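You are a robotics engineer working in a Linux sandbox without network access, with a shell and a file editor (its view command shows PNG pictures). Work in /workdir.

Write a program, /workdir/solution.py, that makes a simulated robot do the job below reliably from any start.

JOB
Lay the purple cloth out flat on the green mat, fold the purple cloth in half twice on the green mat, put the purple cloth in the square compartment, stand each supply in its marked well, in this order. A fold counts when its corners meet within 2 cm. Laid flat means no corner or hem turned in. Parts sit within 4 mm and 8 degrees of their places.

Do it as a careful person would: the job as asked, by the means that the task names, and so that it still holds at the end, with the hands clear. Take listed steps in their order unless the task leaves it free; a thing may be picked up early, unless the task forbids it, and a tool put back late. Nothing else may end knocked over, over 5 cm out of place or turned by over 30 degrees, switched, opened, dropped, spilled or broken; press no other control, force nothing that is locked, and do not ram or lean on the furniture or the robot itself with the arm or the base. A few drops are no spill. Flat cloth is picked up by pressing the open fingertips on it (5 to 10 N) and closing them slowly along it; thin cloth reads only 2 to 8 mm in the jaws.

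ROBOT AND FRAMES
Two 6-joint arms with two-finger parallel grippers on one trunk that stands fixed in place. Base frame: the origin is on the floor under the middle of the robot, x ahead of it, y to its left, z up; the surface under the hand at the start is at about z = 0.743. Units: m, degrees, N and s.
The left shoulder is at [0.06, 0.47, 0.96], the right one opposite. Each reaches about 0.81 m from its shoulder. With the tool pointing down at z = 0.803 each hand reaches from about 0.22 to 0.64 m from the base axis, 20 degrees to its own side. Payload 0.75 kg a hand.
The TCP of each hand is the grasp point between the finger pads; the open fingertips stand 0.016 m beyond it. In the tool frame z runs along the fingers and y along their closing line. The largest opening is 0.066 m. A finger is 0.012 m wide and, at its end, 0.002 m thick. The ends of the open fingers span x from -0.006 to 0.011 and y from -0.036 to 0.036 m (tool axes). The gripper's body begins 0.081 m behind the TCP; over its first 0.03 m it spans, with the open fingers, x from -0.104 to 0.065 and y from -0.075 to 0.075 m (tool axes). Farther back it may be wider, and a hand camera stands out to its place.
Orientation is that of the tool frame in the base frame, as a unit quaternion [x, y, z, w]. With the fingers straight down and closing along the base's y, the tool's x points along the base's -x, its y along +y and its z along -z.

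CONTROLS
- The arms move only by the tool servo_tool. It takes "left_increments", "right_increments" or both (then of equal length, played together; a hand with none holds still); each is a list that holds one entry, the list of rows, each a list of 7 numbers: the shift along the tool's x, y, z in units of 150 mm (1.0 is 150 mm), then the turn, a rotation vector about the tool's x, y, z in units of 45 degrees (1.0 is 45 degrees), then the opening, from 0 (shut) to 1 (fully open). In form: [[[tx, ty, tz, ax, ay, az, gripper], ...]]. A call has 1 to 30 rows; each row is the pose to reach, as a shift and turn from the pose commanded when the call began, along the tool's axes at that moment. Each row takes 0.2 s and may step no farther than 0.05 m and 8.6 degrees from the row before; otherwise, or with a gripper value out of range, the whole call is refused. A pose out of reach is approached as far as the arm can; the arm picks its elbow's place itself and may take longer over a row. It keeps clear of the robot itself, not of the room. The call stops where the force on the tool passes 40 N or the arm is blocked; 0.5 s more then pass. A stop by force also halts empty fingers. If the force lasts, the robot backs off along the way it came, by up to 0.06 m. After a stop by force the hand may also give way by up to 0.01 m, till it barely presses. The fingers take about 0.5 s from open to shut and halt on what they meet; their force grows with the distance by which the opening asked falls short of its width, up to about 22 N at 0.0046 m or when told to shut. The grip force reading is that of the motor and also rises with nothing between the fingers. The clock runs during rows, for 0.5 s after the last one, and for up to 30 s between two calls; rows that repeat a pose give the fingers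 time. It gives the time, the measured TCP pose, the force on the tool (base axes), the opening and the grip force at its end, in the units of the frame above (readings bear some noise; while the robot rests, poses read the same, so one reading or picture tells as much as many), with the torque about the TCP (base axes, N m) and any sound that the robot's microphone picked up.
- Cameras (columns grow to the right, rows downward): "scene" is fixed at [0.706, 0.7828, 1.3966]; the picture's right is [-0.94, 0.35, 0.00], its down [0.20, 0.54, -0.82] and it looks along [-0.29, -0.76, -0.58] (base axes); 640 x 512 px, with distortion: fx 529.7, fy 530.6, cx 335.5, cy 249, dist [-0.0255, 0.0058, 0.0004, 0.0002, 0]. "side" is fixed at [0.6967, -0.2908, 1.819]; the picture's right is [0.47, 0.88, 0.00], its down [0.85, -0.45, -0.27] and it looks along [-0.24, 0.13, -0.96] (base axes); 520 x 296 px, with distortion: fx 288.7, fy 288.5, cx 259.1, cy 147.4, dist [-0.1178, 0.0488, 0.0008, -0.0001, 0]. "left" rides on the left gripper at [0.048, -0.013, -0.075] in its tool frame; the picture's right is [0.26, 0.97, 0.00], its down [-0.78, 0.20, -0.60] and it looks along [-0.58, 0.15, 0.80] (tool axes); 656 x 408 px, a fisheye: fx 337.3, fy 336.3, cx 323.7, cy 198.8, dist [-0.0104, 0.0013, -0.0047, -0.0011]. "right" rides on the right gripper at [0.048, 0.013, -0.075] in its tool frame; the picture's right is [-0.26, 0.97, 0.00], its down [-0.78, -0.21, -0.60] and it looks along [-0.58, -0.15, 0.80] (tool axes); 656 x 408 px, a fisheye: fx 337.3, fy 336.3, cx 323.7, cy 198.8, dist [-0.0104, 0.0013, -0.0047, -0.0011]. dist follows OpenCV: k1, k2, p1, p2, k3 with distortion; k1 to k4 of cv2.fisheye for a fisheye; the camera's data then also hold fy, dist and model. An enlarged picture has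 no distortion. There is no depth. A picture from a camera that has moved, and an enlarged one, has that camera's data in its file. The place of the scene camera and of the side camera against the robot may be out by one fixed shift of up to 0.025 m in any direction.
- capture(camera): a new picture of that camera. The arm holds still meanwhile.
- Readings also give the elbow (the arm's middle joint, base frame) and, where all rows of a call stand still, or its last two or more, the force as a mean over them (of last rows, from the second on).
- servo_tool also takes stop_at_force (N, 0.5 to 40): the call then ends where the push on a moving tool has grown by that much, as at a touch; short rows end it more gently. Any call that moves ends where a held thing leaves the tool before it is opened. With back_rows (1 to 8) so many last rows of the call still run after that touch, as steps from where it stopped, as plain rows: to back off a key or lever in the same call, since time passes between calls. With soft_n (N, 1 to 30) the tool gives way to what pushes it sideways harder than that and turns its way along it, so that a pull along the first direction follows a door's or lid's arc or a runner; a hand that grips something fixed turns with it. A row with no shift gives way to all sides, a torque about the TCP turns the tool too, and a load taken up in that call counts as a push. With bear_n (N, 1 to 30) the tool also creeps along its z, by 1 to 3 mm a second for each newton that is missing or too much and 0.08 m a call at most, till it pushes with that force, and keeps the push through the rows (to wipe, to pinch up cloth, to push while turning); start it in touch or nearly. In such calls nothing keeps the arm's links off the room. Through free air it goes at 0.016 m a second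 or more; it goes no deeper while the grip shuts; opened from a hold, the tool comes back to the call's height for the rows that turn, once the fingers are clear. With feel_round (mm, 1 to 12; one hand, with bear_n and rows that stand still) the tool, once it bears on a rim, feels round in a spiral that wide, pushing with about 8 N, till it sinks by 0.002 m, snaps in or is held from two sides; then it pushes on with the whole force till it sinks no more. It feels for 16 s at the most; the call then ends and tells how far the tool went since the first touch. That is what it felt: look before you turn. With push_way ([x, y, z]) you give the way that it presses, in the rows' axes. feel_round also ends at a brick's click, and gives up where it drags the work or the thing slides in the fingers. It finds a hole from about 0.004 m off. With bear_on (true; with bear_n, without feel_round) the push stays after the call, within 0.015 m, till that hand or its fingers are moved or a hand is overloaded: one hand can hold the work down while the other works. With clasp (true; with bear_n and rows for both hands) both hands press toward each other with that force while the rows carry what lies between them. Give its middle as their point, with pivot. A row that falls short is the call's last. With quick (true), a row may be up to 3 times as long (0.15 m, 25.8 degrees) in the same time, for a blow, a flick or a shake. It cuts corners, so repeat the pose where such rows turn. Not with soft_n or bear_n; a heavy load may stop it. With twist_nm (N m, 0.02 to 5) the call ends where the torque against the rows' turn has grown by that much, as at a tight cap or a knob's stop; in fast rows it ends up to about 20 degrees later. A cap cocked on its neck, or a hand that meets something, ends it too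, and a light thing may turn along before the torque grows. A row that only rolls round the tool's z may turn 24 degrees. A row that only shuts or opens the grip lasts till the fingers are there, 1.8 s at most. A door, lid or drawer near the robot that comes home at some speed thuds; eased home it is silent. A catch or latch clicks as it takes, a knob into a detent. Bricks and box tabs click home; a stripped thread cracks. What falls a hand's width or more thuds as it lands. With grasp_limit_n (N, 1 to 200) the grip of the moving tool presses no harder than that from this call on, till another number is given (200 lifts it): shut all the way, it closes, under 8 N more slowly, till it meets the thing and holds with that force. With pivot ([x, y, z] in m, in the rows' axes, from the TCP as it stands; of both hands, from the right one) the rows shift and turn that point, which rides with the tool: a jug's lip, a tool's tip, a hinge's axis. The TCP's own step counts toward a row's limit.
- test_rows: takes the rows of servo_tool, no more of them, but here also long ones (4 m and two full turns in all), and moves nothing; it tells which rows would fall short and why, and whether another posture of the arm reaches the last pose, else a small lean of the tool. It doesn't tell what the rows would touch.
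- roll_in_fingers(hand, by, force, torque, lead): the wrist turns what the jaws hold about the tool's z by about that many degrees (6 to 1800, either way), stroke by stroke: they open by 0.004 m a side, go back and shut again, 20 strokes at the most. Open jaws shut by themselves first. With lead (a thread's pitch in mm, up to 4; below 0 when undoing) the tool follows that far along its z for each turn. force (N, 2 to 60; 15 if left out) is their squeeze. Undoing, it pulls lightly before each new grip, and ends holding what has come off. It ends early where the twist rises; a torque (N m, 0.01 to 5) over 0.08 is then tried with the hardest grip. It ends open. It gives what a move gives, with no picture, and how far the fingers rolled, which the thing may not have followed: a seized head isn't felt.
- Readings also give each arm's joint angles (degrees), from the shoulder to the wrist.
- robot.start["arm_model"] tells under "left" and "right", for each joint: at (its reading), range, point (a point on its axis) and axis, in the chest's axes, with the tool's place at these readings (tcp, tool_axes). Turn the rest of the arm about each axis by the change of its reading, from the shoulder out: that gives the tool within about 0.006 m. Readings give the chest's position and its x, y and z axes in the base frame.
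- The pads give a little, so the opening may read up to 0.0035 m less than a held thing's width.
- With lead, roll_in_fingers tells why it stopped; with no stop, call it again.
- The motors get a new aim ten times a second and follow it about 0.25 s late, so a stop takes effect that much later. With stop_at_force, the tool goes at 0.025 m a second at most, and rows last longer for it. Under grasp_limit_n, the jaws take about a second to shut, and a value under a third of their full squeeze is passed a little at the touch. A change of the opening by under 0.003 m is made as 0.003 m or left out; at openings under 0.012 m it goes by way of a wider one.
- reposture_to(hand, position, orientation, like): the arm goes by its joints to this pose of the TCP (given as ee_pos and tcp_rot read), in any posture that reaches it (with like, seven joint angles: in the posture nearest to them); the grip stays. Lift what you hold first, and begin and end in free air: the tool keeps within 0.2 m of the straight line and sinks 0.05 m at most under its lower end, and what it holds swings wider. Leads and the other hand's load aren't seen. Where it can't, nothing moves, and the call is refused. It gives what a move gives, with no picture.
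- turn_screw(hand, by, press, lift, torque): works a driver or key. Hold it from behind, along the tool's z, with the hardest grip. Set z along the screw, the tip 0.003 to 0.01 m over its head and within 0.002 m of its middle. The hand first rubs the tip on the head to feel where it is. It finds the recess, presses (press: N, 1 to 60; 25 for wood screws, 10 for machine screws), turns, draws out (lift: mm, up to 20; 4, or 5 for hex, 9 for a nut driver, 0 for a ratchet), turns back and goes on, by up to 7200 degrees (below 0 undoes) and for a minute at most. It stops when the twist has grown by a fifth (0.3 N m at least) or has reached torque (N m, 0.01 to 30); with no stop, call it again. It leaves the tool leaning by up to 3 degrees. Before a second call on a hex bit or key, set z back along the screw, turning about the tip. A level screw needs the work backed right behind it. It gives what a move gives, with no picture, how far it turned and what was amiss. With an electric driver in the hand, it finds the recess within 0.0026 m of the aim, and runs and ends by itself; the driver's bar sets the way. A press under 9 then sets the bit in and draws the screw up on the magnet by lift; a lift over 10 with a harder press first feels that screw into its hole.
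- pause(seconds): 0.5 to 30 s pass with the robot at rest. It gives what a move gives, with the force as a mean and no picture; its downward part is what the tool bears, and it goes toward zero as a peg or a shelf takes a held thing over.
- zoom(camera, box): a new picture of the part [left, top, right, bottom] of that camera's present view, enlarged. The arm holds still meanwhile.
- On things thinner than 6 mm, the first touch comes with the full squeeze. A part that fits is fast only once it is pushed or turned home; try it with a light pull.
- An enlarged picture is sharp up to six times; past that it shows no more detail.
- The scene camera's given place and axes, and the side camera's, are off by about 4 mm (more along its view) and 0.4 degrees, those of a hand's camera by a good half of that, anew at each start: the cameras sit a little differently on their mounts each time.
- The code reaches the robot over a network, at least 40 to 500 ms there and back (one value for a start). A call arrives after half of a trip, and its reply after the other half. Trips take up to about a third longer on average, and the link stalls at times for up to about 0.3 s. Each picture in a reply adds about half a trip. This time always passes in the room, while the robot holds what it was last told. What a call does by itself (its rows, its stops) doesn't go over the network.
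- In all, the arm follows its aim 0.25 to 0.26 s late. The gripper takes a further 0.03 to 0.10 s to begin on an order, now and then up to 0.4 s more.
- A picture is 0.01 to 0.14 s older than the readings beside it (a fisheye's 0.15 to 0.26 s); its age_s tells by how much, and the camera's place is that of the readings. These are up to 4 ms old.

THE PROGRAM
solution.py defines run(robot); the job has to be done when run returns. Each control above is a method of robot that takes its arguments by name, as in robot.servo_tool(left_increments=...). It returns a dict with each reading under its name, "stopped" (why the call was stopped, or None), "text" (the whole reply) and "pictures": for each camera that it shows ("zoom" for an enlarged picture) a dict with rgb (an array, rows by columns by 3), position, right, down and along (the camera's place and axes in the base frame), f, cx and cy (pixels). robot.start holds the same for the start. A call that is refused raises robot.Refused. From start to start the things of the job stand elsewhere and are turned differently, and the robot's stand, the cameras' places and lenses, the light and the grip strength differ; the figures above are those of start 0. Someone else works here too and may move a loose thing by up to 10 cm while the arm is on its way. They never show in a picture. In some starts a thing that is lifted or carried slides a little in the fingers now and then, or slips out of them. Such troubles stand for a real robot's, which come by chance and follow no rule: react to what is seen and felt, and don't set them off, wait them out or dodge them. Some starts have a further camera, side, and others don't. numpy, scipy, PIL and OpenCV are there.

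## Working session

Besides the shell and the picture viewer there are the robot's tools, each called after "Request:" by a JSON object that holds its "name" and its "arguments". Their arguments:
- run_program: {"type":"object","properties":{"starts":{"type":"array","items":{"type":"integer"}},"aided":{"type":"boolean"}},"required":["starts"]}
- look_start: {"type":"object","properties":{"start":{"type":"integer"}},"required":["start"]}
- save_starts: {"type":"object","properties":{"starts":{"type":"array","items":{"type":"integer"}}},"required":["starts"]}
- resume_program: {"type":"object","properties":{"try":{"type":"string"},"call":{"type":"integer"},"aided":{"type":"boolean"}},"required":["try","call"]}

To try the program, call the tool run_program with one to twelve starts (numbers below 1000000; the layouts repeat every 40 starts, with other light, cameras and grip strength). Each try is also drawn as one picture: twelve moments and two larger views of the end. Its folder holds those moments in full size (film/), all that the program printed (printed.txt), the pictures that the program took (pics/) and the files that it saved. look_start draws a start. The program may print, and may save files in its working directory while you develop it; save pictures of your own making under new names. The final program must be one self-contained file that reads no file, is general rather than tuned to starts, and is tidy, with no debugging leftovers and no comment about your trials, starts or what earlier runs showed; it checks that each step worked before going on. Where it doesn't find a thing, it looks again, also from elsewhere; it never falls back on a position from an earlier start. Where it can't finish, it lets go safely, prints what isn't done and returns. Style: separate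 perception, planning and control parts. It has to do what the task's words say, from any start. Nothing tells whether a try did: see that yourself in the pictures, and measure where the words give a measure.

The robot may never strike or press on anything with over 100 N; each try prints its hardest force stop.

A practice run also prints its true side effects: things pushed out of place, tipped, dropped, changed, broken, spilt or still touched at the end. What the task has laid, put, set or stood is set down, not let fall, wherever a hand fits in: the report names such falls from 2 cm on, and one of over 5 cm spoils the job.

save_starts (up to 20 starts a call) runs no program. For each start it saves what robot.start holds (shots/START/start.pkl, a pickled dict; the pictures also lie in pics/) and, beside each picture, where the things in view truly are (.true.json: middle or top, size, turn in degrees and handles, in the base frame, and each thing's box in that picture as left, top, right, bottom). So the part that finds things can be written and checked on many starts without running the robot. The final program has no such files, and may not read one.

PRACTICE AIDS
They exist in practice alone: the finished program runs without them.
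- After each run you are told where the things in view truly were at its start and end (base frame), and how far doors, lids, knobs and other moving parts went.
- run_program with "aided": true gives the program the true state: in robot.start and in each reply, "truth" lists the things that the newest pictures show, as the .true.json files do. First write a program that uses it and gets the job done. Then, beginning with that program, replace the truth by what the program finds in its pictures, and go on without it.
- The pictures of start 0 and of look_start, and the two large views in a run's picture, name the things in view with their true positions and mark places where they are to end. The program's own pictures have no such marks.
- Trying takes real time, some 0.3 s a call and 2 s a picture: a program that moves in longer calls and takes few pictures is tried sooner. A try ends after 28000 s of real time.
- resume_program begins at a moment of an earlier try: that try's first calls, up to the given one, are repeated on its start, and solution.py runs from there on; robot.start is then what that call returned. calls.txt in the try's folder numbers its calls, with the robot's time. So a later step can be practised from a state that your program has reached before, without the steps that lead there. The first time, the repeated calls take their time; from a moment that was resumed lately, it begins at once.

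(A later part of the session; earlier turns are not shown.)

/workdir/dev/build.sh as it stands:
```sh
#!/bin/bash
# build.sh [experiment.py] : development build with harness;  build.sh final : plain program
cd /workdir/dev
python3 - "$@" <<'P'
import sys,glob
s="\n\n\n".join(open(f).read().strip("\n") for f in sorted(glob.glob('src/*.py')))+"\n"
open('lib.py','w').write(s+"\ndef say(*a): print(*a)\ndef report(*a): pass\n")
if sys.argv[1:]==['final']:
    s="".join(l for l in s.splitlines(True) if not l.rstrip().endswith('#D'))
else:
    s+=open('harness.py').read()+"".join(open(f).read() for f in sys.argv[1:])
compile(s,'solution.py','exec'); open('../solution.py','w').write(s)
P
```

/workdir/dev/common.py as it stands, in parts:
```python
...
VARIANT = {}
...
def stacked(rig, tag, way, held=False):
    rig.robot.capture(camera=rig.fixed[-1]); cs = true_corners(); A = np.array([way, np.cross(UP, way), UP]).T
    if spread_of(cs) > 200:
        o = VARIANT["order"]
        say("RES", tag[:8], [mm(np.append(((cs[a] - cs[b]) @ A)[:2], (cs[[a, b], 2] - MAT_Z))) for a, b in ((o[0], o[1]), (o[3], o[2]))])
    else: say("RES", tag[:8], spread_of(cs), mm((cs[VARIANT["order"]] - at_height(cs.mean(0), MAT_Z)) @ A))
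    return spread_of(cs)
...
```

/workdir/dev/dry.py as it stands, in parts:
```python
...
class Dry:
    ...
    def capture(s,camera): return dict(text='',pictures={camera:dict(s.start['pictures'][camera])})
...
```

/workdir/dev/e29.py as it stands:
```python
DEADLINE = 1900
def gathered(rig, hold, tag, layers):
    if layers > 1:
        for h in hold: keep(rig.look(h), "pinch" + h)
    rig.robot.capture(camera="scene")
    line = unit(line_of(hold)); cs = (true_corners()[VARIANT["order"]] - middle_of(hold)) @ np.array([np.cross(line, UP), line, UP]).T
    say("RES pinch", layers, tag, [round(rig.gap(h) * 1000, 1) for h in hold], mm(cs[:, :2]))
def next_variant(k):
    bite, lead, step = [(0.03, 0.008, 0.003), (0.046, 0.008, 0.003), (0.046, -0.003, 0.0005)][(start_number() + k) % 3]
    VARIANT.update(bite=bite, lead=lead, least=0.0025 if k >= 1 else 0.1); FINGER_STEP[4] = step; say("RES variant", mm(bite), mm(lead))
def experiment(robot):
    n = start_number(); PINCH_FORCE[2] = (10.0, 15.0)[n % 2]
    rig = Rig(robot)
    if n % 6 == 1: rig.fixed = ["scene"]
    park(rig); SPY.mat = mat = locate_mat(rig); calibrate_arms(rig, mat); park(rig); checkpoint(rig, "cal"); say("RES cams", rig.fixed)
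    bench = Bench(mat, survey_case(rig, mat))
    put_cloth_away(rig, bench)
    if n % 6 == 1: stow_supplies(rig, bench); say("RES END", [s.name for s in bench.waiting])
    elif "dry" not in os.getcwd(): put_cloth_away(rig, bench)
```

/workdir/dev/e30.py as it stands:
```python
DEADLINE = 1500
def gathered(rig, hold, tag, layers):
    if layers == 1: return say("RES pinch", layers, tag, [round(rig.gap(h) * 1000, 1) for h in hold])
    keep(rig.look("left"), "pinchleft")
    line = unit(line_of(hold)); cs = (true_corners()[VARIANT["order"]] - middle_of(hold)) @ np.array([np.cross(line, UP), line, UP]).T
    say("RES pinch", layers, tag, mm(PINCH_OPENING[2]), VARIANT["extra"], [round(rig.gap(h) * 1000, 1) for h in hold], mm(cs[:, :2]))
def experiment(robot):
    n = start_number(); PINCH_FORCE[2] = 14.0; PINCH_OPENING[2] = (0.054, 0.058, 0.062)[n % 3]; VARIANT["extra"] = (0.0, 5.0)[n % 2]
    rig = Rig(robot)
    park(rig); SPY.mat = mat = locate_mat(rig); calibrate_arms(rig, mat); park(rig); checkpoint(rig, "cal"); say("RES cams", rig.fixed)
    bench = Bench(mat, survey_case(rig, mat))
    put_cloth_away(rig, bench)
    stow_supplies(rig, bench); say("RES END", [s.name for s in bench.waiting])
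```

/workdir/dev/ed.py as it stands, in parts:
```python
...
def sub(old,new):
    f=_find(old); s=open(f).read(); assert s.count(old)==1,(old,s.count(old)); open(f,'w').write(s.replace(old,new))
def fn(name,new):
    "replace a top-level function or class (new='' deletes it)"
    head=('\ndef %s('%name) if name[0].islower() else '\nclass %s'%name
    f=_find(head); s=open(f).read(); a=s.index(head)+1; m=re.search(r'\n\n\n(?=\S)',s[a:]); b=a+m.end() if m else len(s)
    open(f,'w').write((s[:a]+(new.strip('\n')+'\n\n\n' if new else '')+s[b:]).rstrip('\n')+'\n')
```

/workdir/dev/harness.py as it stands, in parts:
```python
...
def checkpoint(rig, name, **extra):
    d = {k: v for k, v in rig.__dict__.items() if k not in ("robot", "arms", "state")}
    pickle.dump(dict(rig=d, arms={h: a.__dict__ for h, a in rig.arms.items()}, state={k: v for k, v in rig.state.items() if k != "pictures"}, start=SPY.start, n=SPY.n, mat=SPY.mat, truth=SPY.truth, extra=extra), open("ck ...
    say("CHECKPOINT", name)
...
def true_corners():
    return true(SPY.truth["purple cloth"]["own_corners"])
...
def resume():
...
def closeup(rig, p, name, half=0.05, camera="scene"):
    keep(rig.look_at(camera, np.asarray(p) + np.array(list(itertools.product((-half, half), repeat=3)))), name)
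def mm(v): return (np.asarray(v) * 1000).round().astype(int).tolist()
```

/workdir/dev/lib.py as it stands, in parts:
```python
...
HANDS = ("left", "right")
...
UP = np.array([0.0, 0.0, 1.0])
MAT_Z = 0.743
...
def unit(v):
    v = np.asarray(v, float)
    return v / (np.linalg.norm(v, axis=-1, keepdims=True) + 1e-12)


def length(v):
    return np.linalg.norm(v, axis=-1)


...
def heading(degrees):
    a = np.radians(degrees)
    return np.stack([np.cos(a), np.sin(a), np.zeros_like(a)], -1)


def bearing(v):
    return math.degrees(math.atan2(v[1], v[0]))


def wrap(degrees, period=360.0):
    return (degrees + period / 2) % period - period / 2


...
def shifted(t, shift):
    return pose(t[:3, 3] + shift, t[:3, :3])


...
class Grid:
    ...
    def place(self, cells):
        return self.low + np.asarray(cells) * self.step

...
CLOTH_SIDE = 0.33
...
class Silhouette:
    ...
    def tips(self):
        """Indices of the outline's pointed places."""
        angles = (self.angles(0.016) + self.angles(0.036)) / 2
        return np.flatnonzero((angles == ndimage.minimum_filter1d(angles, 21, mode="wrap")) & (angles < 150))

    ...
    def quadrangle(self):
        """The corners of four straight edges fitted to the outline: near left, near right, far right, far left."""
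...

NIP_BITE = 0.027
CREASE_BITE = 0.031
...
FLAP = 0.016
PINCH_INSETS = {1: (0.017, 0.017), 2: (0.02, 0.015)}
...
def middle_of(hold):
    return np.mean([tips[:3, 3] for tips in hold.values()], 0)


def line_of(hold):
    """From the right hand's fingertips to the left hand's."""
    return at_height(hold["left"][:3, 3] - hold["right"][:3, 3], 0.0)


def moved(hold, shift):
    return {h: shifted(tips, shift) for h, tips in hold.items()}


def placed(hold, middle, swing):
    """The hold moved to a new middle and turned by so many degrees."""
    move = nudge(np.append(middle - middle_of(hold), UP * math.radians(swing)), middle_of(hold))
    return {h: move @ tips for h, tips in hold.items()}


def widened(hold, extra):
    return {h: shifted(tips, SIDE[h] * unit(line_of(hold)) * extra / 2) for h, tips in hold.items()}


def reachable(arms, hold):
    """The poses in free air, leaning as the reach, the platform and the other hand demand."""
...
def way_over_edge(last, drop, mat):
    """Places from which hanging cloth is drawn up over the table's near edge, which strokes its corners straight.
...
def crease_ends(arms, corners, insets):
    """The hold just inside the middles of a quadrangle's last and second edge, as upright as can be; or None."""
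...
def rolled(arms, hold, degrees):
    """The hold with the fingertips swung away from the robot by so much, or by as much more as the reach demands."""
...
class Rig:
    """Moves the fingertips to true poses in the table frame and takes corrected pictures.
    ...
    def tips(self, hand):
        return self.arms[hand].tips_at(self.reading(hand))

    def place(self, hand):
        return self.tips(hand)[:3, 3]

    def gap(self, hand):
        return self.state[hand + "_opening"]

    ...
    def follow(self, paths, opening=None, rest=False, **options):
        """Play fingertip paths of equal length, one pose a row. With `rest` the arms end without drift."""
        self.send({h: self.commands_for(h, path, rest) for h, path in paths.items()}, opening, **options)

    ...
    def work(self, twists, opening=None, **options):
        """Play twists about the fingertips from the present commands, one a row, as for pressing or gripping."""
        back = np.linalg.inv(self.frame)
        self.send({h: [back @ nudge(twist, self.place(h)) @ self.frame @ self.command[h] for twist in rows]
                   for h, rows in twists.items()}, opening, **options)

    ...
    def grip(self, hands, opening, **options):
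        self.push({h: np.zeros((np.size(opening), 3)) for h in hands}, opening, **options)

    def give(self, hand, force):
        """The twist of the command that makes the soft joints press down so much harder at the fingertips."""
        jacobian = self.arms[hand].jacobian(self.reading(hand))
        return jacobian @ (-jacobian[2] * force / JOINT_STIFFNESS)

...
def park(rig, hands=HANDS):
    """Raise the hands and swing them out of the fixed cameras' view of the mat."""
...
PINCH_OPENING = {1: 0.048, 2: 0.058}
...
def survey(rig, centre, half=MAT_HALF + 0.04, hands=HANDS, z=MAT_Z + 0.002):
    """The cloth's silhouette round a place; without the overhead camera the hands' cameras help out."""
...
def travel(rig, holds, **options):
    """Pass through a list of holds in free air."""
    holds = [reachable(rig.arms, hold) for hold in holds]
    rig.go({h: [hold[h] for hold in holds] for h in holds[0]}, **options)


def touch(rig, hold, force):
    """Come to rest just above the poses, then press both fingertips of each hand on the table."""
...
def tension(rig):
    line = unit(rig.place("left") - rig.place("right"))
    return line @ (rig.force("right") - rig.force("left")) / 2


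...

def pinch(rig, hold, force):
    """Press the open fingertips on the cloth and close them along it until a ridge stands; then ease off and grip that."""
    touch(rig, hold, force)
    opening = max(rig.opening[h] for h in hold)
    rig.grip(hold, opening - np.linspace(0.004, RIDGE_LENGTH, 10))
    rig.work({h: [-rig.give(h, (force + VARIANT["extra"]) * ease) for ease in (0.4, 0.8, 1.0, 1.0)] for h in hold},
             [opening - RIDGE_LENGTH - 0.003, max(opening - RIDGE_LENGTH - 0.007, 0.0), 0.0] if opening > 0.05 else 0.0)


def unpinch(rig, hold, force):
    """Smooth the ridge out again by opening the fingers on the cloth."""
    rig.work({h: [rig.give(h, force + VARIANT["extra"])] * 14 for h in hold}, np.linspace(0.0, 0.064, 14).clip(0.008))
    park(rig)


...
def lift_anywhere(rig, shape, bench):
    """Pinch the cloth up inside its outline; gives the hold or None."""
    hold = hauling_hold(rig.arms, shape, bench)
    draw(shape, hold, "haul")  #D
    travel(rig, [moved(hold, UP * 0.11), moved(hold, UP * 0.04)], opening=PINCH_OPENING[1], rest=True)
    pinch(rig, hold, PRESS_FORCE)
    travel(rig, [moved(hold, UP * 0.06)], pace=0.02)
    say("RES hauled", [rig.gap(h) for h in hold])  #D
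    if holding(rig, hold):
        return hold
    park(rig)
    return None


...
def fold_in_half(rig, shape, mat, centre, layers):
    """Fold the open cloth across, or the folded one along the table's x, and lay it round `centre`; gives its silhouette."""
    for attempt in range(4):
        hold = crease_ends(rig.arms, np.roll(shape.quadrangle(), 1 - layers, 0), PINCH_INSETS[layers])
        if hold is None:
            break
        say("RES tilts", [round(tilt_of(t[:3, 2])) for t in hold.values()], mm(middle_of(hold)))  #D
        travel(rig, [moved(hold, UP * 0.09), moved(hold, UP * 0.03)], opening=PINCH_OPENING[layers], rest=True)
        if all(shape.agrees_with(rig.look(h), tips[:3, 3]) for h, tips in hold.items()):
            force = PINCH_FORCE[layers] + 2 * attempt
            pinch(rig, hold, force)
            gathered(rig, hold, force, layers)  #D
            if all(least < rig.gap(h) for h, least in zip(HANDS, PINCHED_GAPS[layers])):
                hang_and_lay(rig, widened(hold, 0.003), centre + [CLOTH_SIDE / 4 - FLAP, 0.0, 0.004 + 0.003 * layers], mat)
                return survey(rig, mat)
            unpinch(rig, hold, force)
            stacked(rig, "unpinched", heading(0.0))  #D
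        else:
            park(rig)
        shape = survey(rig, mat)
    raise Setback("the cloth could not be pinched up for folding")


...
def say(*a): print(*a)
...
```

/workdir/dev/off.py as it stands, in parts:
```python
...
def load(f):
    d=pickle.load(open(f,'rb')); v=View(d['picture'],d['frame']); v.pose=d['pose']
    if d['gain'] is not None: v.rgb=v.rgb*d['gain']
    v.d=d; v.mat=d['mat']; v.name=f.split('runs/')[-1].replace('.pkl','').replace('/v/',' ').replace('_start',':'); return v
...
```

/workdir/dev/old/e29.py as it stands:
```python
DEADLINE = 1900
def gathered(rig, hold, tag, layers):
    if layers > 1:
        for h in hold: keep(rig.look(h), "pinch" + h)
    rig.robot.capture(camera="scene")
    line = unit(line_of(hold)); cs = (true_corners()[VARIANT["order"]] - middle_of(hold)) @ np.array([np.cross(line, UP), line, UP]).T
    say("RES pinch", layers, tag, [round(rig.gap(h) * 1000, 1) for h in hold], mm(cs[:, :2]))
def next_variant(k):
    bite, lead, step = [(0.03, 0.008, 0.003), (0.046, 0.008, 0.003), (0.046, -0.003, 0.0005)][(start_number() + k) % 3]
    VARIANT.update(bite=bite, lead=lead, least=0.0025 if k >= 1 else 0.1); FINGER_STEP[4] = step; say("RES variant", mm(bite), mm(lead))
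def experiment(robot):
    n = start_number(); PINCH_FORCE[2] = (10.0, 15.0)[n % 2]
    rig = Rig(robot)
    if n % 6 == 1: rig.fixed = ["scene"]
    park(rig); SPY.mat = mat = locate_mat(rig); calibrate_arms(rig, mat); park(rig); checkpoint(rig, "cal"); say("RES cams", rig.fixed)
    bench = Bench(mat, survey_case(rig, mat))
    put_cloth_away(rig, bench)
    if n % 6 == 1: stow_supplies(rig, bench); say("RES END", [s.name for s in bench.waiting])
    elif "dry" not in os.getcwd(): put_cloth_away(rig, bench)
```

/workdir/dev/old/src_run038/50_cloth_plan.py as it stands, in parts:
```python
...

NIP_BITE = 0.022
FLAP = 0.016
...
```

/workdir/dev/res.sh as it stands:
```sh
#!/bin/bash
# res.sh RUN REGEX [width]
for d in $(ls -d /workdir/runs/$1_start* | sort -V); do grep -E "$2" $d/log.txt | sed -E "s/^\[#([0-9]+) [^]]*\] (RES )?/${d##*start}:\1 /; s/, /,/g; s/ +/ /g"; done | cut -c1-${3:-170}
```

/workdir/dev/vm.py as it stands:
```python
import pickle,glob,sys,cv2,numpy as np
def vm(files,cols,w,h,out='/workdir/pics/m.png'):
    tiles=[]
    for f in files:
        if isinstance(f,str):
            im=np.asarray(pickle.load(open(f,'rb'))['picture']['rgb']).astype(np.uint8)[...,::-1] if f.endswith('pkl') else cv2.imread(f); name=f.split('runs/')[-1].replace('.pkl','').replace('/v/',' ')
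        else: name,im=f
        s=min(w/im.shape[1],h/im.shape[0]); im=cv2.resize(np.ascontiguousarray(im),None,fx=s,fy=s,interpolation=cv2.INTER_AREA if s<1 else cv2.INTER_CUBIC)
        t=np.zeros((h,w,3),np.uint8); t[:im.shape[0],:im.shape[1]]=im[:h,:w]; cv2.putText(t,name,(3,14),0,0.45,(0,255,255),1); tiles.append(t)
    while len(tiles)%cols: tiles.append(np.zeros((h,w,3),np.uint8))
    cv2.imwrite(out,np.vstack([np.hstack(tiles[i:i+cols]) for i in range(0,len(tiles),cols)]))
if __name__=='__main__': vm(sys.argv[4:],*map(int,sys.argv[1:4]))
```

```bash
cd /workdir/dev; ./res.sh 038 "RES (released|boxed|dragged|pinch 2|hanging \[[3-9]|nipped \[\('r'.*,.(30|31|46),)" 130 | grep -E "^25[6-9]"; echo; ./res.sh 039 "RES (released|boxed|dragged|pinch 2|hanging \[[3-9])" 130; cat src/40_arm.py | sed -n 1,168p | grep -n "ROOM\|BODY\|def \|PLATFORM"
```

```text
256:109 released [[-1,2,3,1],[-2,5,6,1]]
256:124 pinch 2 10.0 [2.6,3.3] [[-155,80],[-166,74],[154,84],[146,94]]
256:144 pinch 2 12.0 [2.6,6.9] [[-156,78],[-164,74],[151,74],[147,82]]
256:164 pinch 2 14.0 [4.0,2.6] [[-150,83],[-153,84],[149,76],[134,88]]
256:185 pinch 2 16.0 [4.0,4.0] [[-142,82],[-143,83],[134,81],[119,92]]
256:187 hanging [4.0,4.0] [[-21,83,-144],[-6,84,-145],[-6,77,-144],[10,91,-127]]
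256:189 hanging [4.0,3.0] [[2,91,-137],[6,95,-137],[6,86,-139],[14,96,-124]]
256:198 released 29 [[-7,0,5],[-4,5,1],[-6,-10,1],[19,5,1]]
256:218 nipped [('r',4.6,46,0)]
256:244 nipped [('r',2.6,46,0)]
256:246 dragged 60 [[27,0,14],[24,5,10],[-32,-8,16],[-20,1,16]]
256:257 boxed 68 [[33,1,10],[21,5,9],[-34,-8,17],[-21,1,16]]
257:118 released [[-1,6,3,1],[1,3,4,1]]
257:133 pinch 2 15.0 [3.6,3.3] [[-151,80],[-155,81],[150,88],[152,88]]
257:135 hanging [3.6,3.3] [[-23,89,-145],[15,85,-156],[16,88,-153],[19,89,-152]]
257:137 hanging [3.0,3.3] [[3,99,-139],[13,94,-153],[14,98,-149],[16,97,-149]]
257:146 released 10 [[4,1,4],[-6,-2,3],[0,1,3],[3,1,1]]
257:169 nipped [('r',5.3,46,0)]
257:205 nipped [('r',3.6,30,0)]
257:207 dragged 21 [[15,0,8],[-4,-3,7],[-5,0,5],[-5,2,3]]
257:220 boxed 21 [[15,1,9],[-5,-3,7],[-5,0,5],[-5,2,3]]
258:293 released [[-2,6,1,1],[2,1,6,1]]
259:147 released [[-1,-2,10,1],[0,-5,3,1]]
259:159 pinch 2 15.0 [3.7,3.3] [[-154,78],[-153,77],[150,89],[145,89]]
259:161 hanging [3.6,3.3] [[-31,86,-149],[13,71,-156],[12,78,-161],[21,82,-149]]
259:163 hanging [3.3,3.2] [[-9,86,-151],[6,70,-163],[6,68,-170],[12,76,-157]]
259:172 released 25 [[5,10,15],[-5,-2,1],[-8,-8,4],[8,-1,1]]
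259:272 released [[-1,3,5,5],[-2,4,2,1]]
259:286 pinch 2 15.0 [3.4,3.2] [[-151,83],[-154,81],[149,85],[152,86]]
259:288 hanging [3.4,3.2] [[-19,81,-154],[-19,80,-156],[-12,78,-155],[16,88,-152]]
259:290 hanging [3.0,3.0] [[-3,99,-139],[1,94,-150],[12,94,-150],[15,101,-146]]

281:133 released [[3,5,13,1],[-11,12,10,9]]
281:148 pinch 2 14.0 62 5.0 [8.6,3.7] [[-145,76],[-152,77],[134,69],[146,80]]
281:150 hanging [8.4,3.7] [[-28,63,-146],[2,55,-164],[10,39,-155],[14,59,-161]]
281:157 released 31 [[10,11,14],[-7,-2,1],[-5,-13,1],[3,3,1]]
281:179 dragged 34 [[17,12,16],[-5,1,6],[-5,-11,5],[-6,-1,3]]
282:131 released [[3,6,11,2],[0,3,7,1]]
282:143 pinch 2 14.0 54 0.0 [8.7,3.0] [[-147,76],[-155,78],[143,88],[147,88]]
282:145 hanging [8.7,3.0] [[-18,92,-138],[-8,94,-156],[6,85,-155],[15,85,-153]]
282:154 released 22 [[9,5,10],[-8,1,4],[-7,-8,1],[6,1,1]]
282:179 dragged 28 [[18,4,14],[-6,0,7],[-6,-8,5],[-6,3,3]]
283:155 hanging [3.1,2.9] [[-18,-171,-149],[4,-159,-150],[-2,176,-136],[-28,159,-146]]
283:162 released [[1,-9,14,1],[-13,-14,15,1]]
284:155 released [[0,8,4,1],[5,1,18,1]]
284:167 pinch 2 14.0 62 0.0 [8.7,7.2] [[-140,80],[-151,78],[146,77],[143,73]]
284:169 hanging [8.7,3.3] [[-6,65,-146],[8,53,-164],[6,46,-162],[27,47,-154]]
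284:176 released 119 [[29,54,2],[-31,-48,-8],[-15,-37,-1],[15,31,1]]
287:138 released [[3,5,16,2],[-17,12,6,1]]
287:150 pinch 2 14.0 62 5.0 [9.9,3.3] [[-145,70],[-152,70],[130,62],[142,77]]
287:152 hanging [9.9,3.3] [[-20,64,-146],[-34,16,-172],[4,8,-168],[19,59,-155]]
287:159 released 114 [[20,57,15],[-33,-40,2],[-5,-54,6],[18,38,9]]
289:151 released [[2,-3,7,5],[0,-6,5,1]]
289:161 pinch 2 14.0 58 5.0 [4.0,3.1] [[-145,87],[-143,89],[141,85],[133,85]]
289:163 hanging [4.0,3.1] [[-23,93,-142],[-1,89,-142],[2,62,-158],[13,74,-140]]
289:170 released 35 [[1,13,6],[2,13,4],[-11,-19,3],[7,-6,1]]
291:121 released [[0,10,10,1],[-1,4,7,4]]
291:131 pinch 2 14.0 54 5.0 [9.1,3.6] [[-140,69],[-151,68],[144,85],[148,86]]
291:133 hanging [9.1,3.6] [[-35,69,-134],[-23,12,-177],[15,27,-177],[8,81,-158]]
291:140 released 102 [[29,37,5],[-23,-47,-1],[-25,-37,-3],[20,46,1]]
292:144 released [[-2,6,6,1],[1,1,4,3]]
292:156 pinch 2 14.0 58 0.0 [8.4,4.7] [[-142,73],[-151,69],[148,80],[148,78]]
292:158 hanging [8.4,4.3] [[-8,86,-132],[7,81,-151],[11,96,-151],[24,94,-145]]
292:165 released 23 [[11,1,12],[-8,-7,2],[-7,1,1],[5,4,3]]
294:142 released [[2,2,12,1],[-3,4,2,1]]
294:153 pinch 2 14.0 54 0.0 [3.6,3.2] [[-143,66],[-150,65],[145,88],[149,90]]
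294:155 hanging [3.6,3.2] [[-23,72,-142],[-5,68,-155],[-4,79,-156],[19,85,-156]]
294:164 released 17 [[6,-1,18],[-4,-7,5],[-3,1,4],[1,7,4]]
296:125 released [[0,-4,15,11],[3,-13,10,10]]
296:137 pinch 2 14.0 62 0.0 [3.8,3.2] [[-142,79],[-139,79],[140,76],[126,74]]
296:139 hanging [3.8,3.2] [[-19,86,-137],[-8,83,-137],[18,68,-149],[20,76,-126]]
296:146 released 30 [[3,6,25],[-1,3,18],[-13,-7,3],[12,-1,9]]
296:168 dragged 27 [[10,10,19],[3,3,18],[-9,-8,11],[-4,-5,10]]
296:180 boxed 39 [[18,15,15],[2,0,23],[-13,-8,11],[-8,-5,10]]
297:113 released [[1,2,3,1],[-1,1,8,2]]
297:128 pinch 2 14.0 54 5.0 [4.2,7.5] [[-145,85],[-154,83],[146,80],[147,81]]
297:130 hanging [3.9,7.5] [[-25,104,-131],[-5,102,-151],[8,78,-153],[14,81,-148]]
297:139 released 32 [[8,14,1],[-6,11,1],[-5,-14,1],[3,-10,1]]
8:PLATFORM_FRONT = 0.17
9:PLATFORM_ROOM = 0.022
10:HAND_ROOM = 0.015
21:    def __init__(self, model, chest):
32:    def jacobian(self, tool):
45:    def error_basis(self, tool):
53:    def correction(self, reading):
56:    def certainty(self, reading):
61:    def learn(self, reading, twist, information):
70:    def tips_at(self, reading):
73:    def reading_for(self, tips):
80:    def azimuth(self, point):
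83:    def wrist(self, tips):
87:    def slack(self, wrists):
95:    def within_reach(self, tips, toward=None, most=80.0):
110:    def reaching(self, point, yaw=None, least_tilt=0.0):
121:    def level_pose(self, point, yaw, least_tilt=0.0):
129:        return tips if self.room_from_platform(tips) > PLATFORM_ROOM else None
131:    def manages(self, tips):
135:                and lean @ heading(outward) > -25 and self.room_from_platform(tips) > PLATFORM_ROOM)
137:    def straight_way(self, start, end, count):
148:    def spheres(self, tips):
155:    def room_from_platform(self, tips):
160:    def off_platform(self, tips, toward=180.0):
163:        return next((t for t in poses if self.room_from_platform(t) > PLATFORM_ROOM), tips)
166:def room_between(arms, poses):
```

```bash
cd /workdir/dev; grep -n "CHECKPOINT\|RES" ../runs/038_start257/log.txt | tail -32 | cut -c1-200; sed -n 112,122p ../runs/038_start257/calls.txt | cut -c1-150; ls ../runs/038_start257 | head -50; diff old/src_run038/75_cloth_moves.py src/75_cloth_moves.py
```

```text
57:[#135 202s r820] RES hanging [3.6, 3.3] [[-23, 89, -145], [15, 85, -156], [16, 88, -153], [19, 89, -152]]
58:[#137 207s r898] RES hanging [3.0, 3.3] [[3, 99, -139], [13, 94, -153], [14, 98, -149], [16, 97, -149]]
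59:[#139 213s r957] RES draped 11 [[4, 1, 4], [-7, -2, 3], [0, 1, 3], [3, 1, 1]]
60:[#145 221s r981] CHECKPOINT F2
61:[#145 221s r981] RES fold2 [173, 173, 166, 166] [[6, 4, 4, 3], [3, 2, 2, 2]]
62:[#146 221s r983] RES released 10 [[4, 1, 4], [-6, -2, 3], [0, 1, 3], [3, 1, 1]]
63:[#149 221s r987] RES case 1.0 [0, 1, 0.0]
64:[#149 221s r987] RES left over -91 [-92, 17] [173, 173, 166, 166]
67:[#155 237s r1047] RES slid -91 [-8. -5.  3.] [-1, 1, 4] -0.2
68:[#158 240s r1060] RES left over -3 [-1, 1] [174, 171, 166, 171]
69:[#159 240s r1061] RES slid 12 [[5, 1, 4], [-6, -3, 3], [0, 1, 3], [3, 1, 1]]
70:[#159 240s r1061] RES variant 46 -3
76:[#169 256s r1140] RES nipped [('r', 5.3, 46, 0)]
81:[#185 277s r1220] RES case 1.0 [0, 1, 0.0]
82:[#185 277s r1220] RES left over -5 [-1, 5] [168, 166, 177, 170]
86:[#192 290s r1256] RES slid -5 [4. 4. 6.] [-1, 1, 3] -0.1
87:[#195 293s r1266] RES left over 0 [-1, -1] [166, 167, 176, 171]
88:[#196 293s r1268] RES slid 19 [[12, 0, 5], [-7, -2, 3], [-3, 1, 3], [-1, 1, 1]]
89:[#196 293s r1268] RES variant 30 8
94:[#205 309s r1335] RES nipped [('r', 3.6, 30, 0)]
95:[#207 313s r1385] RES dragged 21 [[15, 0, 8], [-4, -3, 7], [-5, 0, 5], [-5, 2, 3]]
98:[#220 328s r1460] RES boxed 21 [[15, 1, 9], [-5, -3, 7], [-5, 0, 5], [-5, 2, 3]]
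99:[#220 328s r1460] CHECKPOINT box
100:[#221 328s r1461] RES box -2 [166, 161, 170, 173] [[4, 8, 6, 5], [3, 4, 2, 2]]
107:[#234 346s r1556] RES hauled [0.0017]
108:[#243 363s r1647] RES 0 after trail: area 0.37 open 0.37 corners(mm, mat) [[7, -112, 2], [208, -98, -2], [34, -30, 2], [-87, -59, 1]]
112:[#251 378s r1686] RES nipped [('r', 1.7, 22, 0)]
113:[#257 393s r1743] RES 1 after trail: area 0.37 open 0.36 corners(mm, mat) [[-64, -42, 24], [-160, -8, 15], [-102, -90, 13], [207, -197, 4]]
118:[#266 408s r1790] RES nipped [('l', 2.0, 22, 10), ('r', 2.0, 22, 7)]
119:[#268 414s r1815] RES  taut 0.366 1.2 [0.0017, 0.002]
120:[#273 424s r1862] RES 2 after skew: area 0.58 open 0.57 corners(mm, mat) [[111, -43, 1], [-105, 196, 15], [59, 14, 6], [-150, -238, 13]]
145:    rig.work({h: [np.pad(nip.way * 0.003, (0, 3)) - rig.give(h, PRESS_FORCE * ease) for ease in (0.3, 0.5, 0.7, 1.0)]
112 175.1 s servo_tool
113 179.0 s servo_tool
114 179.9 s reposture_to
115 180.8 s reposture_to
116 180.9 s zoom
117 181.2 s zoom
118 181.8 s capture
119 182.0 s zoom
120 186.6 s servo_tool
121 186.8 s capture
122 187.1 s capture
calls.txt
ck_F1.pkl
ck_F2.pkl
ck_box.pkl
ck_cal.pkl
ck_flat.pkl
d_026_heap.png
d_043_hem.png
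d_062_smooth0.png
d_095_flat.png
d_107_hang.png
d_109_hang.png
d_117_F1.png
d_119_Fs.png
d_131_pinchleft.png
d_132_pinchright.png
d_135_hang.png
d_137_hang.png
d_145_F2.png
d_147_Fs.png
d_149_slid.png
d_158_slid.png
d_185_slid.png
d_195_slid.png
d_210_rel.png
d_219_box.png
d_221_boxs.png
d_223_haul.png
d_243_trail.png
d_257_skew.png
d_273_trail.png
film
film.png
log.pkl
log.txt
pics
printed.txt
solution.py
v
6c6,7
< GATHERED_GAP = 0.008
---
> GATHERED_GAP = {1: 0.008, 4: 0.016}
> CLOSING_SHIFT = {1: 0.003, 4: -0.004}
8d8
< FINGER_STEP = {1: 0.0009, 4: 0.003}
10c10,11
< PINCH_OPENING = 0.046
---
> PINCH_OPENING = {1: 0.048, 2: 0.058}
> RIDGE_LENGTH = 0.036
12c13
< PINCHED_GAPS = {1: (EMPTY_GAP, 0.005), 2: (0.0031, 0.006)}
---
> PINCHED_GAPS = {1: (EMPTY_GAP, EMPTY_GAP), 2: (0.003, EMPTY_GAP)}
60,61c61,63
<     widths = np.linspace(max(nip.bite for nip in nips.values()) + VARIANT.get("lead", 0.008), GATHERED_GAP, 7)
<     hover = {h: astride(nip, widths[0], FINGER_STEP[nip.layers]) for h, nip in nips.items()}
---
>     bite, layers = max((nip.bite, nip.layers) for nip in nips.values())
>     widths = np.linspace(bite + 0.008, GATHERED_GAP[layers], 7)
>     hover = {h: astride(nip, widths[0], nip.step) for h, nip in nips.items()}
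72c74
<     courses = {h: [astride(nip, w, FINGER_STEP[nip.layers]) for w in widths] for h, nip in aimed.items()}
---
>     courses = {h: [astride(nip, w, nip.step) for w in widths] for h, nip in aimed.items()}
75,76c77,78
<     rig.work({h: [np.pad(nip.way * 0.003, (0, 3)) - rig.give(h, PRESS_FORCE * ease) for ease in (0.3, 0.5, 0.7, 1.0)]
<               for h, nip in nips.items()}, [GATHERED_GAP, 0.0])
---
>     rig.work({h: [np.pad(nip.way * CLOSING_SHIFT[layers], (0, 3)) - rig.give(h, PRESS_FORCE * ease) for ease in (0.3, 0.5, 0.7, 1.0)]
>               for h, nip in nips.items()}, [widths[-1], 0.0])
235c237
<     """Press the open fingertips on the cloth and close them along it, which raises a ridge between the jaws."""
---
>     """Press the open fingertips on the cloth and close them along it until a ridge stands; then ease off and grip that."""
237,238c239,242
<     rig.grip(hold, np.linspace(PINCH_OPENING - 0.004, 0.010, 10))
<     rig.work({h: [-rig.give(h, force * ease) for ease in (0.3, 0.6, 1.0)] for h in hold}, 0.0)
---
>     opening = max(rig.opening[h] for h in hold)
>     rig.grip(hold, opening - np.linspace(0.004, RIDGE_LENGTH, 10))
>     rig.work({h: [-rig.give(h, (force + VARIANT["extra"]) * ease) for ease in (0.4, 0.8, 1.0, 1.0)] for h in hold},
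>              [opening - RIDGE_LENGTH - 0.003, max(opening - RIDGE_LENGTH - 0.007, 0.0), 0.0] if opening > 0.05 else 0.0)
243c247
<     rig.work({h: [rig.give(h, force)] * 12 for h in hold}, np.linspace(0.0, PINCH_OPENING + 0.006, 12).clip(0.008))
---
>     rig.work({h: [rig.give(h, force + VARIANT["extra"])] * 14 for h in hold}, np.linspace(0.0, 0.064, 14).clip(0.008))
258d261
<     hanging(rig, hold)  #D
260d262
<     stacked(rig, "draped", way)  #D
271c273
<     wall, end = (compartment[:3, 3] + way * reach for reach in (-COMPARTMENT_HALF, COMPARTMENT_HALF - flap - 0.007))
---
>     wall, end = (compartment[:3, 3] + way * reach for reach in (-COMPARTMENT_HALF, COMPARTMENT_HALF - flap - 0.016))
```

```bash
cd /workdir/dev; python3 vm.py 4 400 300 ../runs/038_start257/d_13*_pinchleft.png ../runs/038_start257/d_13*hang.png ../runs/038_start257/d_14*Fs.png ../runs/038_start259/d_15*pinchleft.png ../runs/038_start259/d_16*hang.png ../runs/038_start259/d_17*Fs.png; sed -n 146,168p src/40_arm.py; sed -n 1,20p src/40_arm.py
```

```text
        return [t if r is None else r for t, r in zip(way, reached)] + [end]

    def spheres(self, tips):
        """Spheres that cover the gripper and the forearm."""
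        wrist = carry(tips, HAND_SPHERES[-1, :3])
        back = unit(0.3 * UP - heading(self.azimuth(wrist)))
        centres = np.vstack([carry(tips, HAND_SPHERES[:, :3]), wrist + np.outer([0.06, 0.12, 0.18, 0.24], back)])
        return centres, np.append(HAND_SPHERES[:, 3], [0.04] * 4)

    def room_from_platform(self, tips):
        """The gripper's distance from the platform that carries the arms."""
        beyond = carry(self.reading_for(tips) @ self.tip, HAND_SPHERES[:, :3]) - self.shoulder - [0.11, 0.0, -0.125]
        return (length(np.maximum(beyond[:, ::2], 0.0)) - HAND_SPHERES[:, 3]).min()

    def off_platform(self, tips, toward=180.0):
        """The pose with its tips swung toward a bearing just as far as the platform demands."""
        poses = (swung(tips, toward, tilt) for tilt in range(0, 31, 2))
        return next((t for t in poses if self.room_from_platform(t) > PLATFORM_ROOM), tips)


def room_between(arms, poses):
    (a, a_radii), (b, b_radii) = (arms[h].spheres(poses[h]) for h in HANDS)
    return (length(a[:, None] - b) - a_radii[:, None] - b_radii).min()
# ======================================================================================
# Planning: the arms' kinematics and reach
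# ======================================================================================

FULL_OPENING = 0.066
LOWEST_ELBOW = math.radians(12.5)
MOST_ROLL = 155.0
PLATFORM_FRONT = 0.17
PLATFORM_ROOM = 0.022
HAND_ROOM = 0.015

# Spheres that cover the gripper: the centre from the fingertips in tool axes, and the radius.
HAND_SPHERES = np.array([[0.0, 0.0, -0.035, 0.028], [0.0, 0.035, -0.075, 0.025], [0.0, -0.035, -0.075, 0.025],
                         [0.0, 0.05, -0.125, 0.035], [0.0, -0.05, -0.125, 0.035], [-0.08, 0.0, -0.125, 0.035],
                         [0.04, 0.0, -0.11, 0.03], [0.0, 0.0, -0.165, 0.045], [0.0, 0.0, -0.215, 0.04]])


class Arm:
    """One arm's geometry, and a learnt model of how its true pose differs from its readings."""
```

View /workdir/pics/m.png

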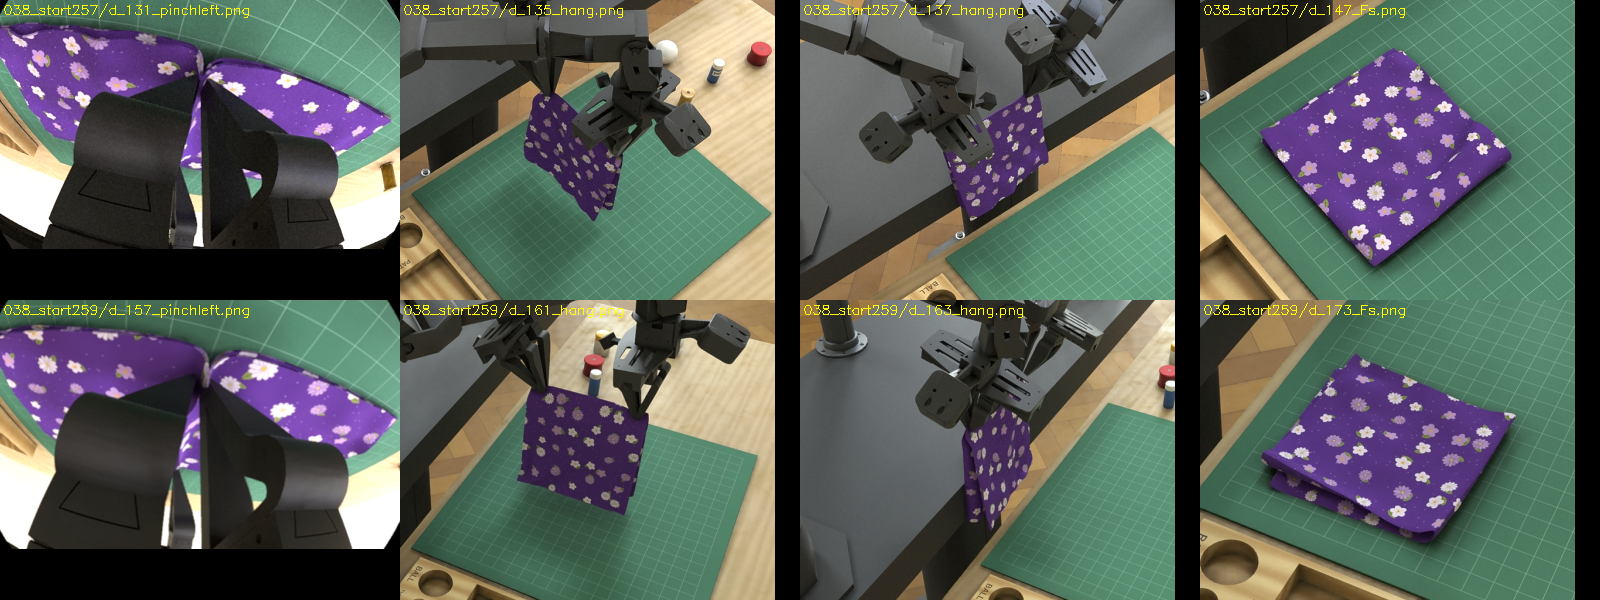

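```bash
cd /workdir/dev; cat > /tmp/x.py <<'P'
import pickle,glob,re,numpy as np
from lib import *
for run in ('036_start203','036_start205','036_start212','038_start245','038_start248','038_start251','038_start252','038_start257','038_start259','039_start289','039_start294','039_start296','039_start297'):
    d='/workdir/runs/'+run
    E=pickle.load(open(d+'/log.pkl','rb')); c=pickle.load(open(d+'/ck_F1.pkl','rb'))
    class R: start=c['start']
    rig=Rig(R); rig.__dict__.update(c['rig'])
    for h in HANDS: rig.arms[h].__dict__.update(c['arms'][h])
    ns=[int(re.match(r'\[#(\d+)',l)[1]) for l in open(d+'/log.txt') if re.search(r'RES hanging \[[3-9]\.\d, [3-9]',l)]
    n0=ns[0]; o=[]
    for n,name,kw,r in E:
        if n0-7<=n<=n0+4 and name=='servo_tool':
            rig.state=r
            if rig.gap('left')<0.01: o.append('%d:d%d dz%d T%.0f g%.1f'%(n-n0,1000*length(rig.place('left')-rig.place('right')),1000*(rig.place('left')[2]-rig.place('right')[2]),tension(rig),rig.gap('left')*1000)+(' z%.1f'%(1000*(rig.place('left')[2]-MAT_Z)) if rig.place('left')[2]<0.76 else ''))
    print(run[-3:],' | '.join(o))
P
python3 - < /tmp/x.py
```

```text
203 -5:d135 dz7 T1 g3.8 | -1:d135 dz0 T3 g3.8 | 1:d132 dz12 T6 g3.8 | 3:d131 dz7 T-6 g3.8
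205 -5:d135 dz10 T1 g3.4 | -1:d135 dz10 T-0 g3.4 | 1:d132 dz6 T-4 g3.4 | 3:d132 dz5 T-6 g3.4
212 -5:d138 dz-15 T1 g3.9 | -1:d137 dz-9 T-1 g3.9 | 1:d131 dz-6 T7 g3.9 | 3:d133 dz-12 T-5 g3.9
245 -7:d135 dz5 T1 g9.5 z7.2 | -6:d135 dz5 T-1 g9.8 z7.4 | -5:d131 dz6 T-4 g3.2 z8.3 | -1:d133 dz-2 T-0 g3.2 | 1:d136 dz5 T-4 g2.8 | 3:d131 dz2 T-2 g2.8
248 -5:d131 dz4 T-3 g3.9 z5.8 | -1:d133 dz-13 T1 g3.6 | 1:d137 dz-1 T9 g3.6 | 3:d134 dz1 T-0 g3.5 z13.0
251 -5:d128 dz3 T5 g4.5 z5.3 | -1:d131 dz-6 T-0 g4.4 | 1:d136 dz-3 T6 g4.2 | 3:d136 dz-5 T-4 g4.2 z11.7
252 -5:d130 dz3 T2 g3.7 z5.6 | -1:d133 dz8 T1 g3.5 | 1:d133 dz9 T7 g3.2 | 3:d126 dz9 T-4 g3.2
257 -7:d134 dz2 T1 g8.9 z4.9 | -6:d134 dz2 T-1 g9.6 z4.3 | -5:d133 dz4 T-2 g3.6 z6.8 | -1:d134 dz4 T0 g3.6 | 1:d133 dz10 T6 g3.0 | 3:d126 dz17 T-3 g3.0
259 -5:d132 dz3 T-2 g3.7 z4.9 | -1:d134 dz0 T1 g3.6 | 1:d134 dz-2 T7 g3.3 | 3:d131 dz7 T-4 g3.3
289 -3:d130 dz1 T4 g4.0 z5.5 | -1:d131 dz-4 T0 g4.0 | 1:d133 dz0 T7 g3.7 | 2:d131 dz-1 T4 g4.0 z10.5
294 -3:d134 dz1 T-0 g3.6 z6.4 | -1:d133 dz0 T0 g3.6 | 1:d130 dz7 T6 g3.6 | 2:d128 dz3 T1 g3.6
296 -3:d134 dz1 T3 g3.8 z4.9 | -1:d136 dz4 T1 g3.8 | 1:d138 dz1 T8 g3.8 | 2:d134 dz2 T2 g4.0 z13.7
297 -3:d134 dz5 T3 g4.2 z9.1 | -1:d136 dz10 T1 g3.9 | 1:d136 dz10 T6 g3.9 | 2:d127 dz9 T-1 g3.9
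```

```bash
cd /workdir/dev; cp -r src old/src_run039; cp e30.py old/; cat ed.py; python3 - <<'P'
from ed import *
sub("NIP_BITE = 0.027","NIP_BITE = 0.022")
sub("""PINCH_OPENING = {1: 0.048, 2: 0.058}
RIDGE_LENGTH = 0.036
PINCH_FORCE = {1: 8.0, 2: 13.0}""","""PINCH_OPENING = 0.046
PINCH_FORCE = {1: 8.0, 2: 15.0}""")
fn("pinch",'''def pinch(rig, hold, force):
    """Press the open fingertips on the cloth and close them along it, which raises a ridge between the jaws."""
    touch(rig, hold, force)
    rig.grip(hold, np.linspace(PINCH_OPENING - 0.004, 0.010, 10))
    rig.work({h: [-rig.give(h, force * ease) for ease in (0.3, 0.6, 1.0)] for h in hold}, 0.0)
''')
fn("unpinch",'''def unpinch(rig, hold, force):
    """Smooth the ridge out again by opening the fingers on the cloth."""
    rig.work({h: [rig.give(h, force)] * 14 for h in hold}, np.linspace(0.0, 0.064, 14).clip(0.008))
    park(rig)
''')
sub("opening=PINCH_OPENING[1]","opening=PINCH_OPENING")
sub("opening=PINCH_OPENING[layers]","opening=PINCH_OPENING")
P
grep -n "PINCH_FORCE" old/src_run038/*.py | head; grep -n "PINCH_FORCE" old/e29.py
cat > r1.py <<'P'
DEADLINE = 900
def state(rig, hold, tag, pic=False):
    if pic: closeup(rig, middle_of({h: rig.tips(h) for h in hold}) - UP * 0.05, tag, 0.11)
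    else: rig.robot.capture(camera=rig.fixed[-1])
    line = unit(rig.place("left") - rig.place("right")); side = unit(np.cross(line, UP)); A = np.array([side, line, np.cross(side, line)]).T
    say("RES", tag, [round(rig.gap(h) * 1000, 1) for h in hold], "d", mm(length(rig.place("left") - rig.place("right"))), "z", mm([rig.place(h)[2] - MAT_Z for h in hold]), "T", round(tension(rig)),
        mm((true_corners()[VARIANT["order"]] - np.mean([rig.place(h) for h in hold], 0)) @ A))
def strip_order():
    cs = true_corners(); right = np.argsort(cs[:, 1])[:2]; left = np.argsort(cs[:, 1])[2:]
    a = right[cs[right, 2].argmax()]; b = right[right != a][0]
    d = [k for k in left if (k - a) % 2][0]; c = left[left != d][0]
    VARIANT["order"] = [a, b, c, d]
def finish_lay(rig, course, hold):
    way = heading(0.0)
    leaving = ((0.012, 0.002, 0.0), (0.02, 0.006, 0.002), (0.028, 0.012, 0.008), (0.034, 0.02, 0.02), (0.034, 0.03, 0.05))
    holds = [reachable(rig.arms, {h: shifted(t, UP * (up + width / 2 * abs(t[2, 1])) + way * out) for h, t in course[-1].items()})
             for width, out, up in leaving]
    rig.follow({h: [step[h] for step in holds] for h in hold}, [width for width, _, _ in leaving])
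    park(rig)
P
cat > x.py <<'P'
def experiment(robot):
    rig, mat = resume(); shape = survey(rig, mat); strip_order()
    hold = crease_ends(rig.arms, np.roll(shape.quadrangle(), -1, 0), PINCH_INSETS[2])
    travel(rig, [moved(hold, UP * 0.09), moved(hold, UP * 0.03)], opening=PINCH_OPENING, rest=True)
    force = 15.0
    touch(rig, hold, force); state(rig, hold, "touch")
    rig.grip(hold, np.append(np.linspace(PINCH_OPENING - 0.004, 0.013, 9), [0.0, 0.0])); state(rig, hold, "shut")
    rig.work({h: [-rig.give(h, force * ease) for ease in (0.2, 0.4, 0.6)] for h in hold}, 0.0); state(rig, hold, "eased")
    slack = widened(hold, -0.008)
    crease = np.array([max(0.35, mat[0] - 0.10), mat[1] - 0.09, MAT_Z]) + [CLOTH_SIDE / 4 - FLAP, 0.0, 0.010]
    drop, swing = CLOTH_SIDE / 2 - 0.01, wrap(90 - bearing(line_of(hold)))
    travel(rig, [rolled(rig.arms, moved(slack, UP * height), 0.0) for height in (0.015, 0.03, 0.05, 0.18)], pace=0.03); state(rig, hold, "up", True)
    turning = [rolled(rig.arms, placed(slack, middle_of(hold) + UP * 0.18, part), 0.0) for part in np.linspace(0, swing, 2 + int(abs(swing) / 20))[1:]]
    places = way_over_edge(crease, drop, mat)
    course = [rolled(rig.arms, placed(slack, place, swing), -18.0) for place in places]
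    travel(rig, turning + course[:2], pace=0.03); state(rig, hold, "swung", True)
    course = [rolled(rig.arms, placed(widened(hold, -0.002), place, swing), -18.0) for place in places]
    travel(rig, course[2:], pace=0.02, rest=True)
    finish_lay(rig, course, hold)
    stacked(rig, "released", heading(0.0)); closeup(rig, crease - [0.07, 0, 0], "Fs", 0.09); checkpoint(rig, "F2")
P
./build.sh common.py r1.py x.py
```

```text
import re,glob
def _find(text):
    hits=[f for f in sorted(glob.glob('/workdir/dev/src/*.py')) if text in open(f).read()]
    assert len(hits)==1,(text,hits); return hits[0]
def sub(old,new):
    f=_find(old); s=open(f).read(); assert s.count(old)==1,(old,s.count(old)); open(f,'w').write(s.replace(old,new))
def fn(name,new):
    "replace a top-level function or class (new='' deletes it)"
    head=('\ndef %s('%name) if name[0].islower() else '\nclass %s'%name
    f=_find(head); s=open(f).read(); a=s.index(head)+1; m=re.search(r'\n\n\n(?=\S)',s[a:]); b=a+m.end() if m else len(s)
    open(f,'w').write((s[:a]+(new.strip('\n')+'\n\n\n' if new else '')+s[b:]).rstrip('\n')+'\n')
old/src_run038/75_cloth_moves.py:11:PINCH_FORCE = {1: 8.0, 2: 13.0}
old/src_run038/77_cloth_steps.py:115:            force = PINCH_FORCE[layers] + 2 * attempt
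12:    n = start_number(); PINCH_FORCE[2] = (10.0, 15.0)[n % 2]
```

Request:
{"name": "resume_program", "arguments": {"try": "038_start257", "call": 119, "aided": true}}

```text
start 257: the program ran to its end; ended at 226 s after 26 calls; force stops 0; side effects: none; picture: runs/040_start257/film.png
truly, at the start (base frame, m): purple cloth middle [0.533, 0.312, 0.766], its own corners [[0.482, 0.407, 0.741], [0.488, 0.288, 0.741], [0.468, 0.223, 0.741], [0.558, 0.383, 0.756]], 18% lying open; green mat top [0.425, -0.04, 0.743], turned -90.0 degrees; square compartment top [0.452, -0.395, 0.745], turned -90.0 degrees; small foam ball middle [0.276, 0.293, 0.762], turned -73.0 degrees; small glue pot middle [0.319, 0.213, 0.761], turned 55.0 degrees; blue pin tube middle [0.369, 0.327, 0.764], turned 68.0 degrees; red ribbon roll middle [0.388, 0.434, 0.755], turned 10.0 degrees; gold thread bobbin middle [0.379, 0.236, 0.76], turned 75.0 degrees
truly, at the end (base frame, m): purple cloth middle [0.338, -0.148, 0.75], its own corners [[0.217, -0.139, 0.744], [0.27, -0.053, 0.747], [0.273, -0.043, 0.744], [0.295, -0.148, 0.744]], 31% lying open; green mat top [0.425, -0.04, 0.743], turned -90.0 degrees; square compartment top [0.452, -0.395, 0.745], turned -90.0 degrees; small foam ball middle [0.276, 0.293, 0.762], turned -73.0 degrees; small glue pot middle [0.319, 0.213, 0.761], turned 55.0 degrees; blue pin tube middle [0.369, 0.327, 0.764], turned 68.0 degrees; red ribbon roll middle [0.388, 0.434, 0.755], turned 10.0 degrees; gold thread bobbin middle [0.379, 0.236, 0.76], turned 75.0 degrees; wooden kit case middle [0.41, -0.395, 0.752], turned -90.0 degrees
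```

```bash
cd /workdir/dev; ./res.sh 040 "RES|Error|Trace" 190; tail -1 ../runs/040*/log.txt
```

```text
257:0 RESUME /workdir/runs/038_start257/log.pkl
257:13 touch [46.2,46.2] d 136 z [4,1] T -1 [[-165,86,-1],[-170,86,-3],[168,82,-3],[171,81,0]]
257:15 shut [5.0,3.3] d 135 z [4,1] T 1 [[-149,86,-1],[-154,86,-3],[152,85,-3],[154,85,0]]
257:17 eased [4.3,3.3] d 135 z [4,2] T 1 [[-150,87,-2],[-155,87,-4],[152,84,-3],[153,84,0]]
257:19 up [2.3,3.3] d 124 z [176,176] T 0 [[-34,72,-144],[-38,34,-175],[33,28,-175],[13,81,-153]]
257:21 swung [2.3,3.3] d 127 z [177,175] T 5 [[2,80,-147],[29,14,-177],[78,-20,-175],[6,74,-156]]
257:25 released 111 [[6,43,4],[-47,-43,1],[31,-52,1],[9,53,1]]
[#26 226s r841] END
```

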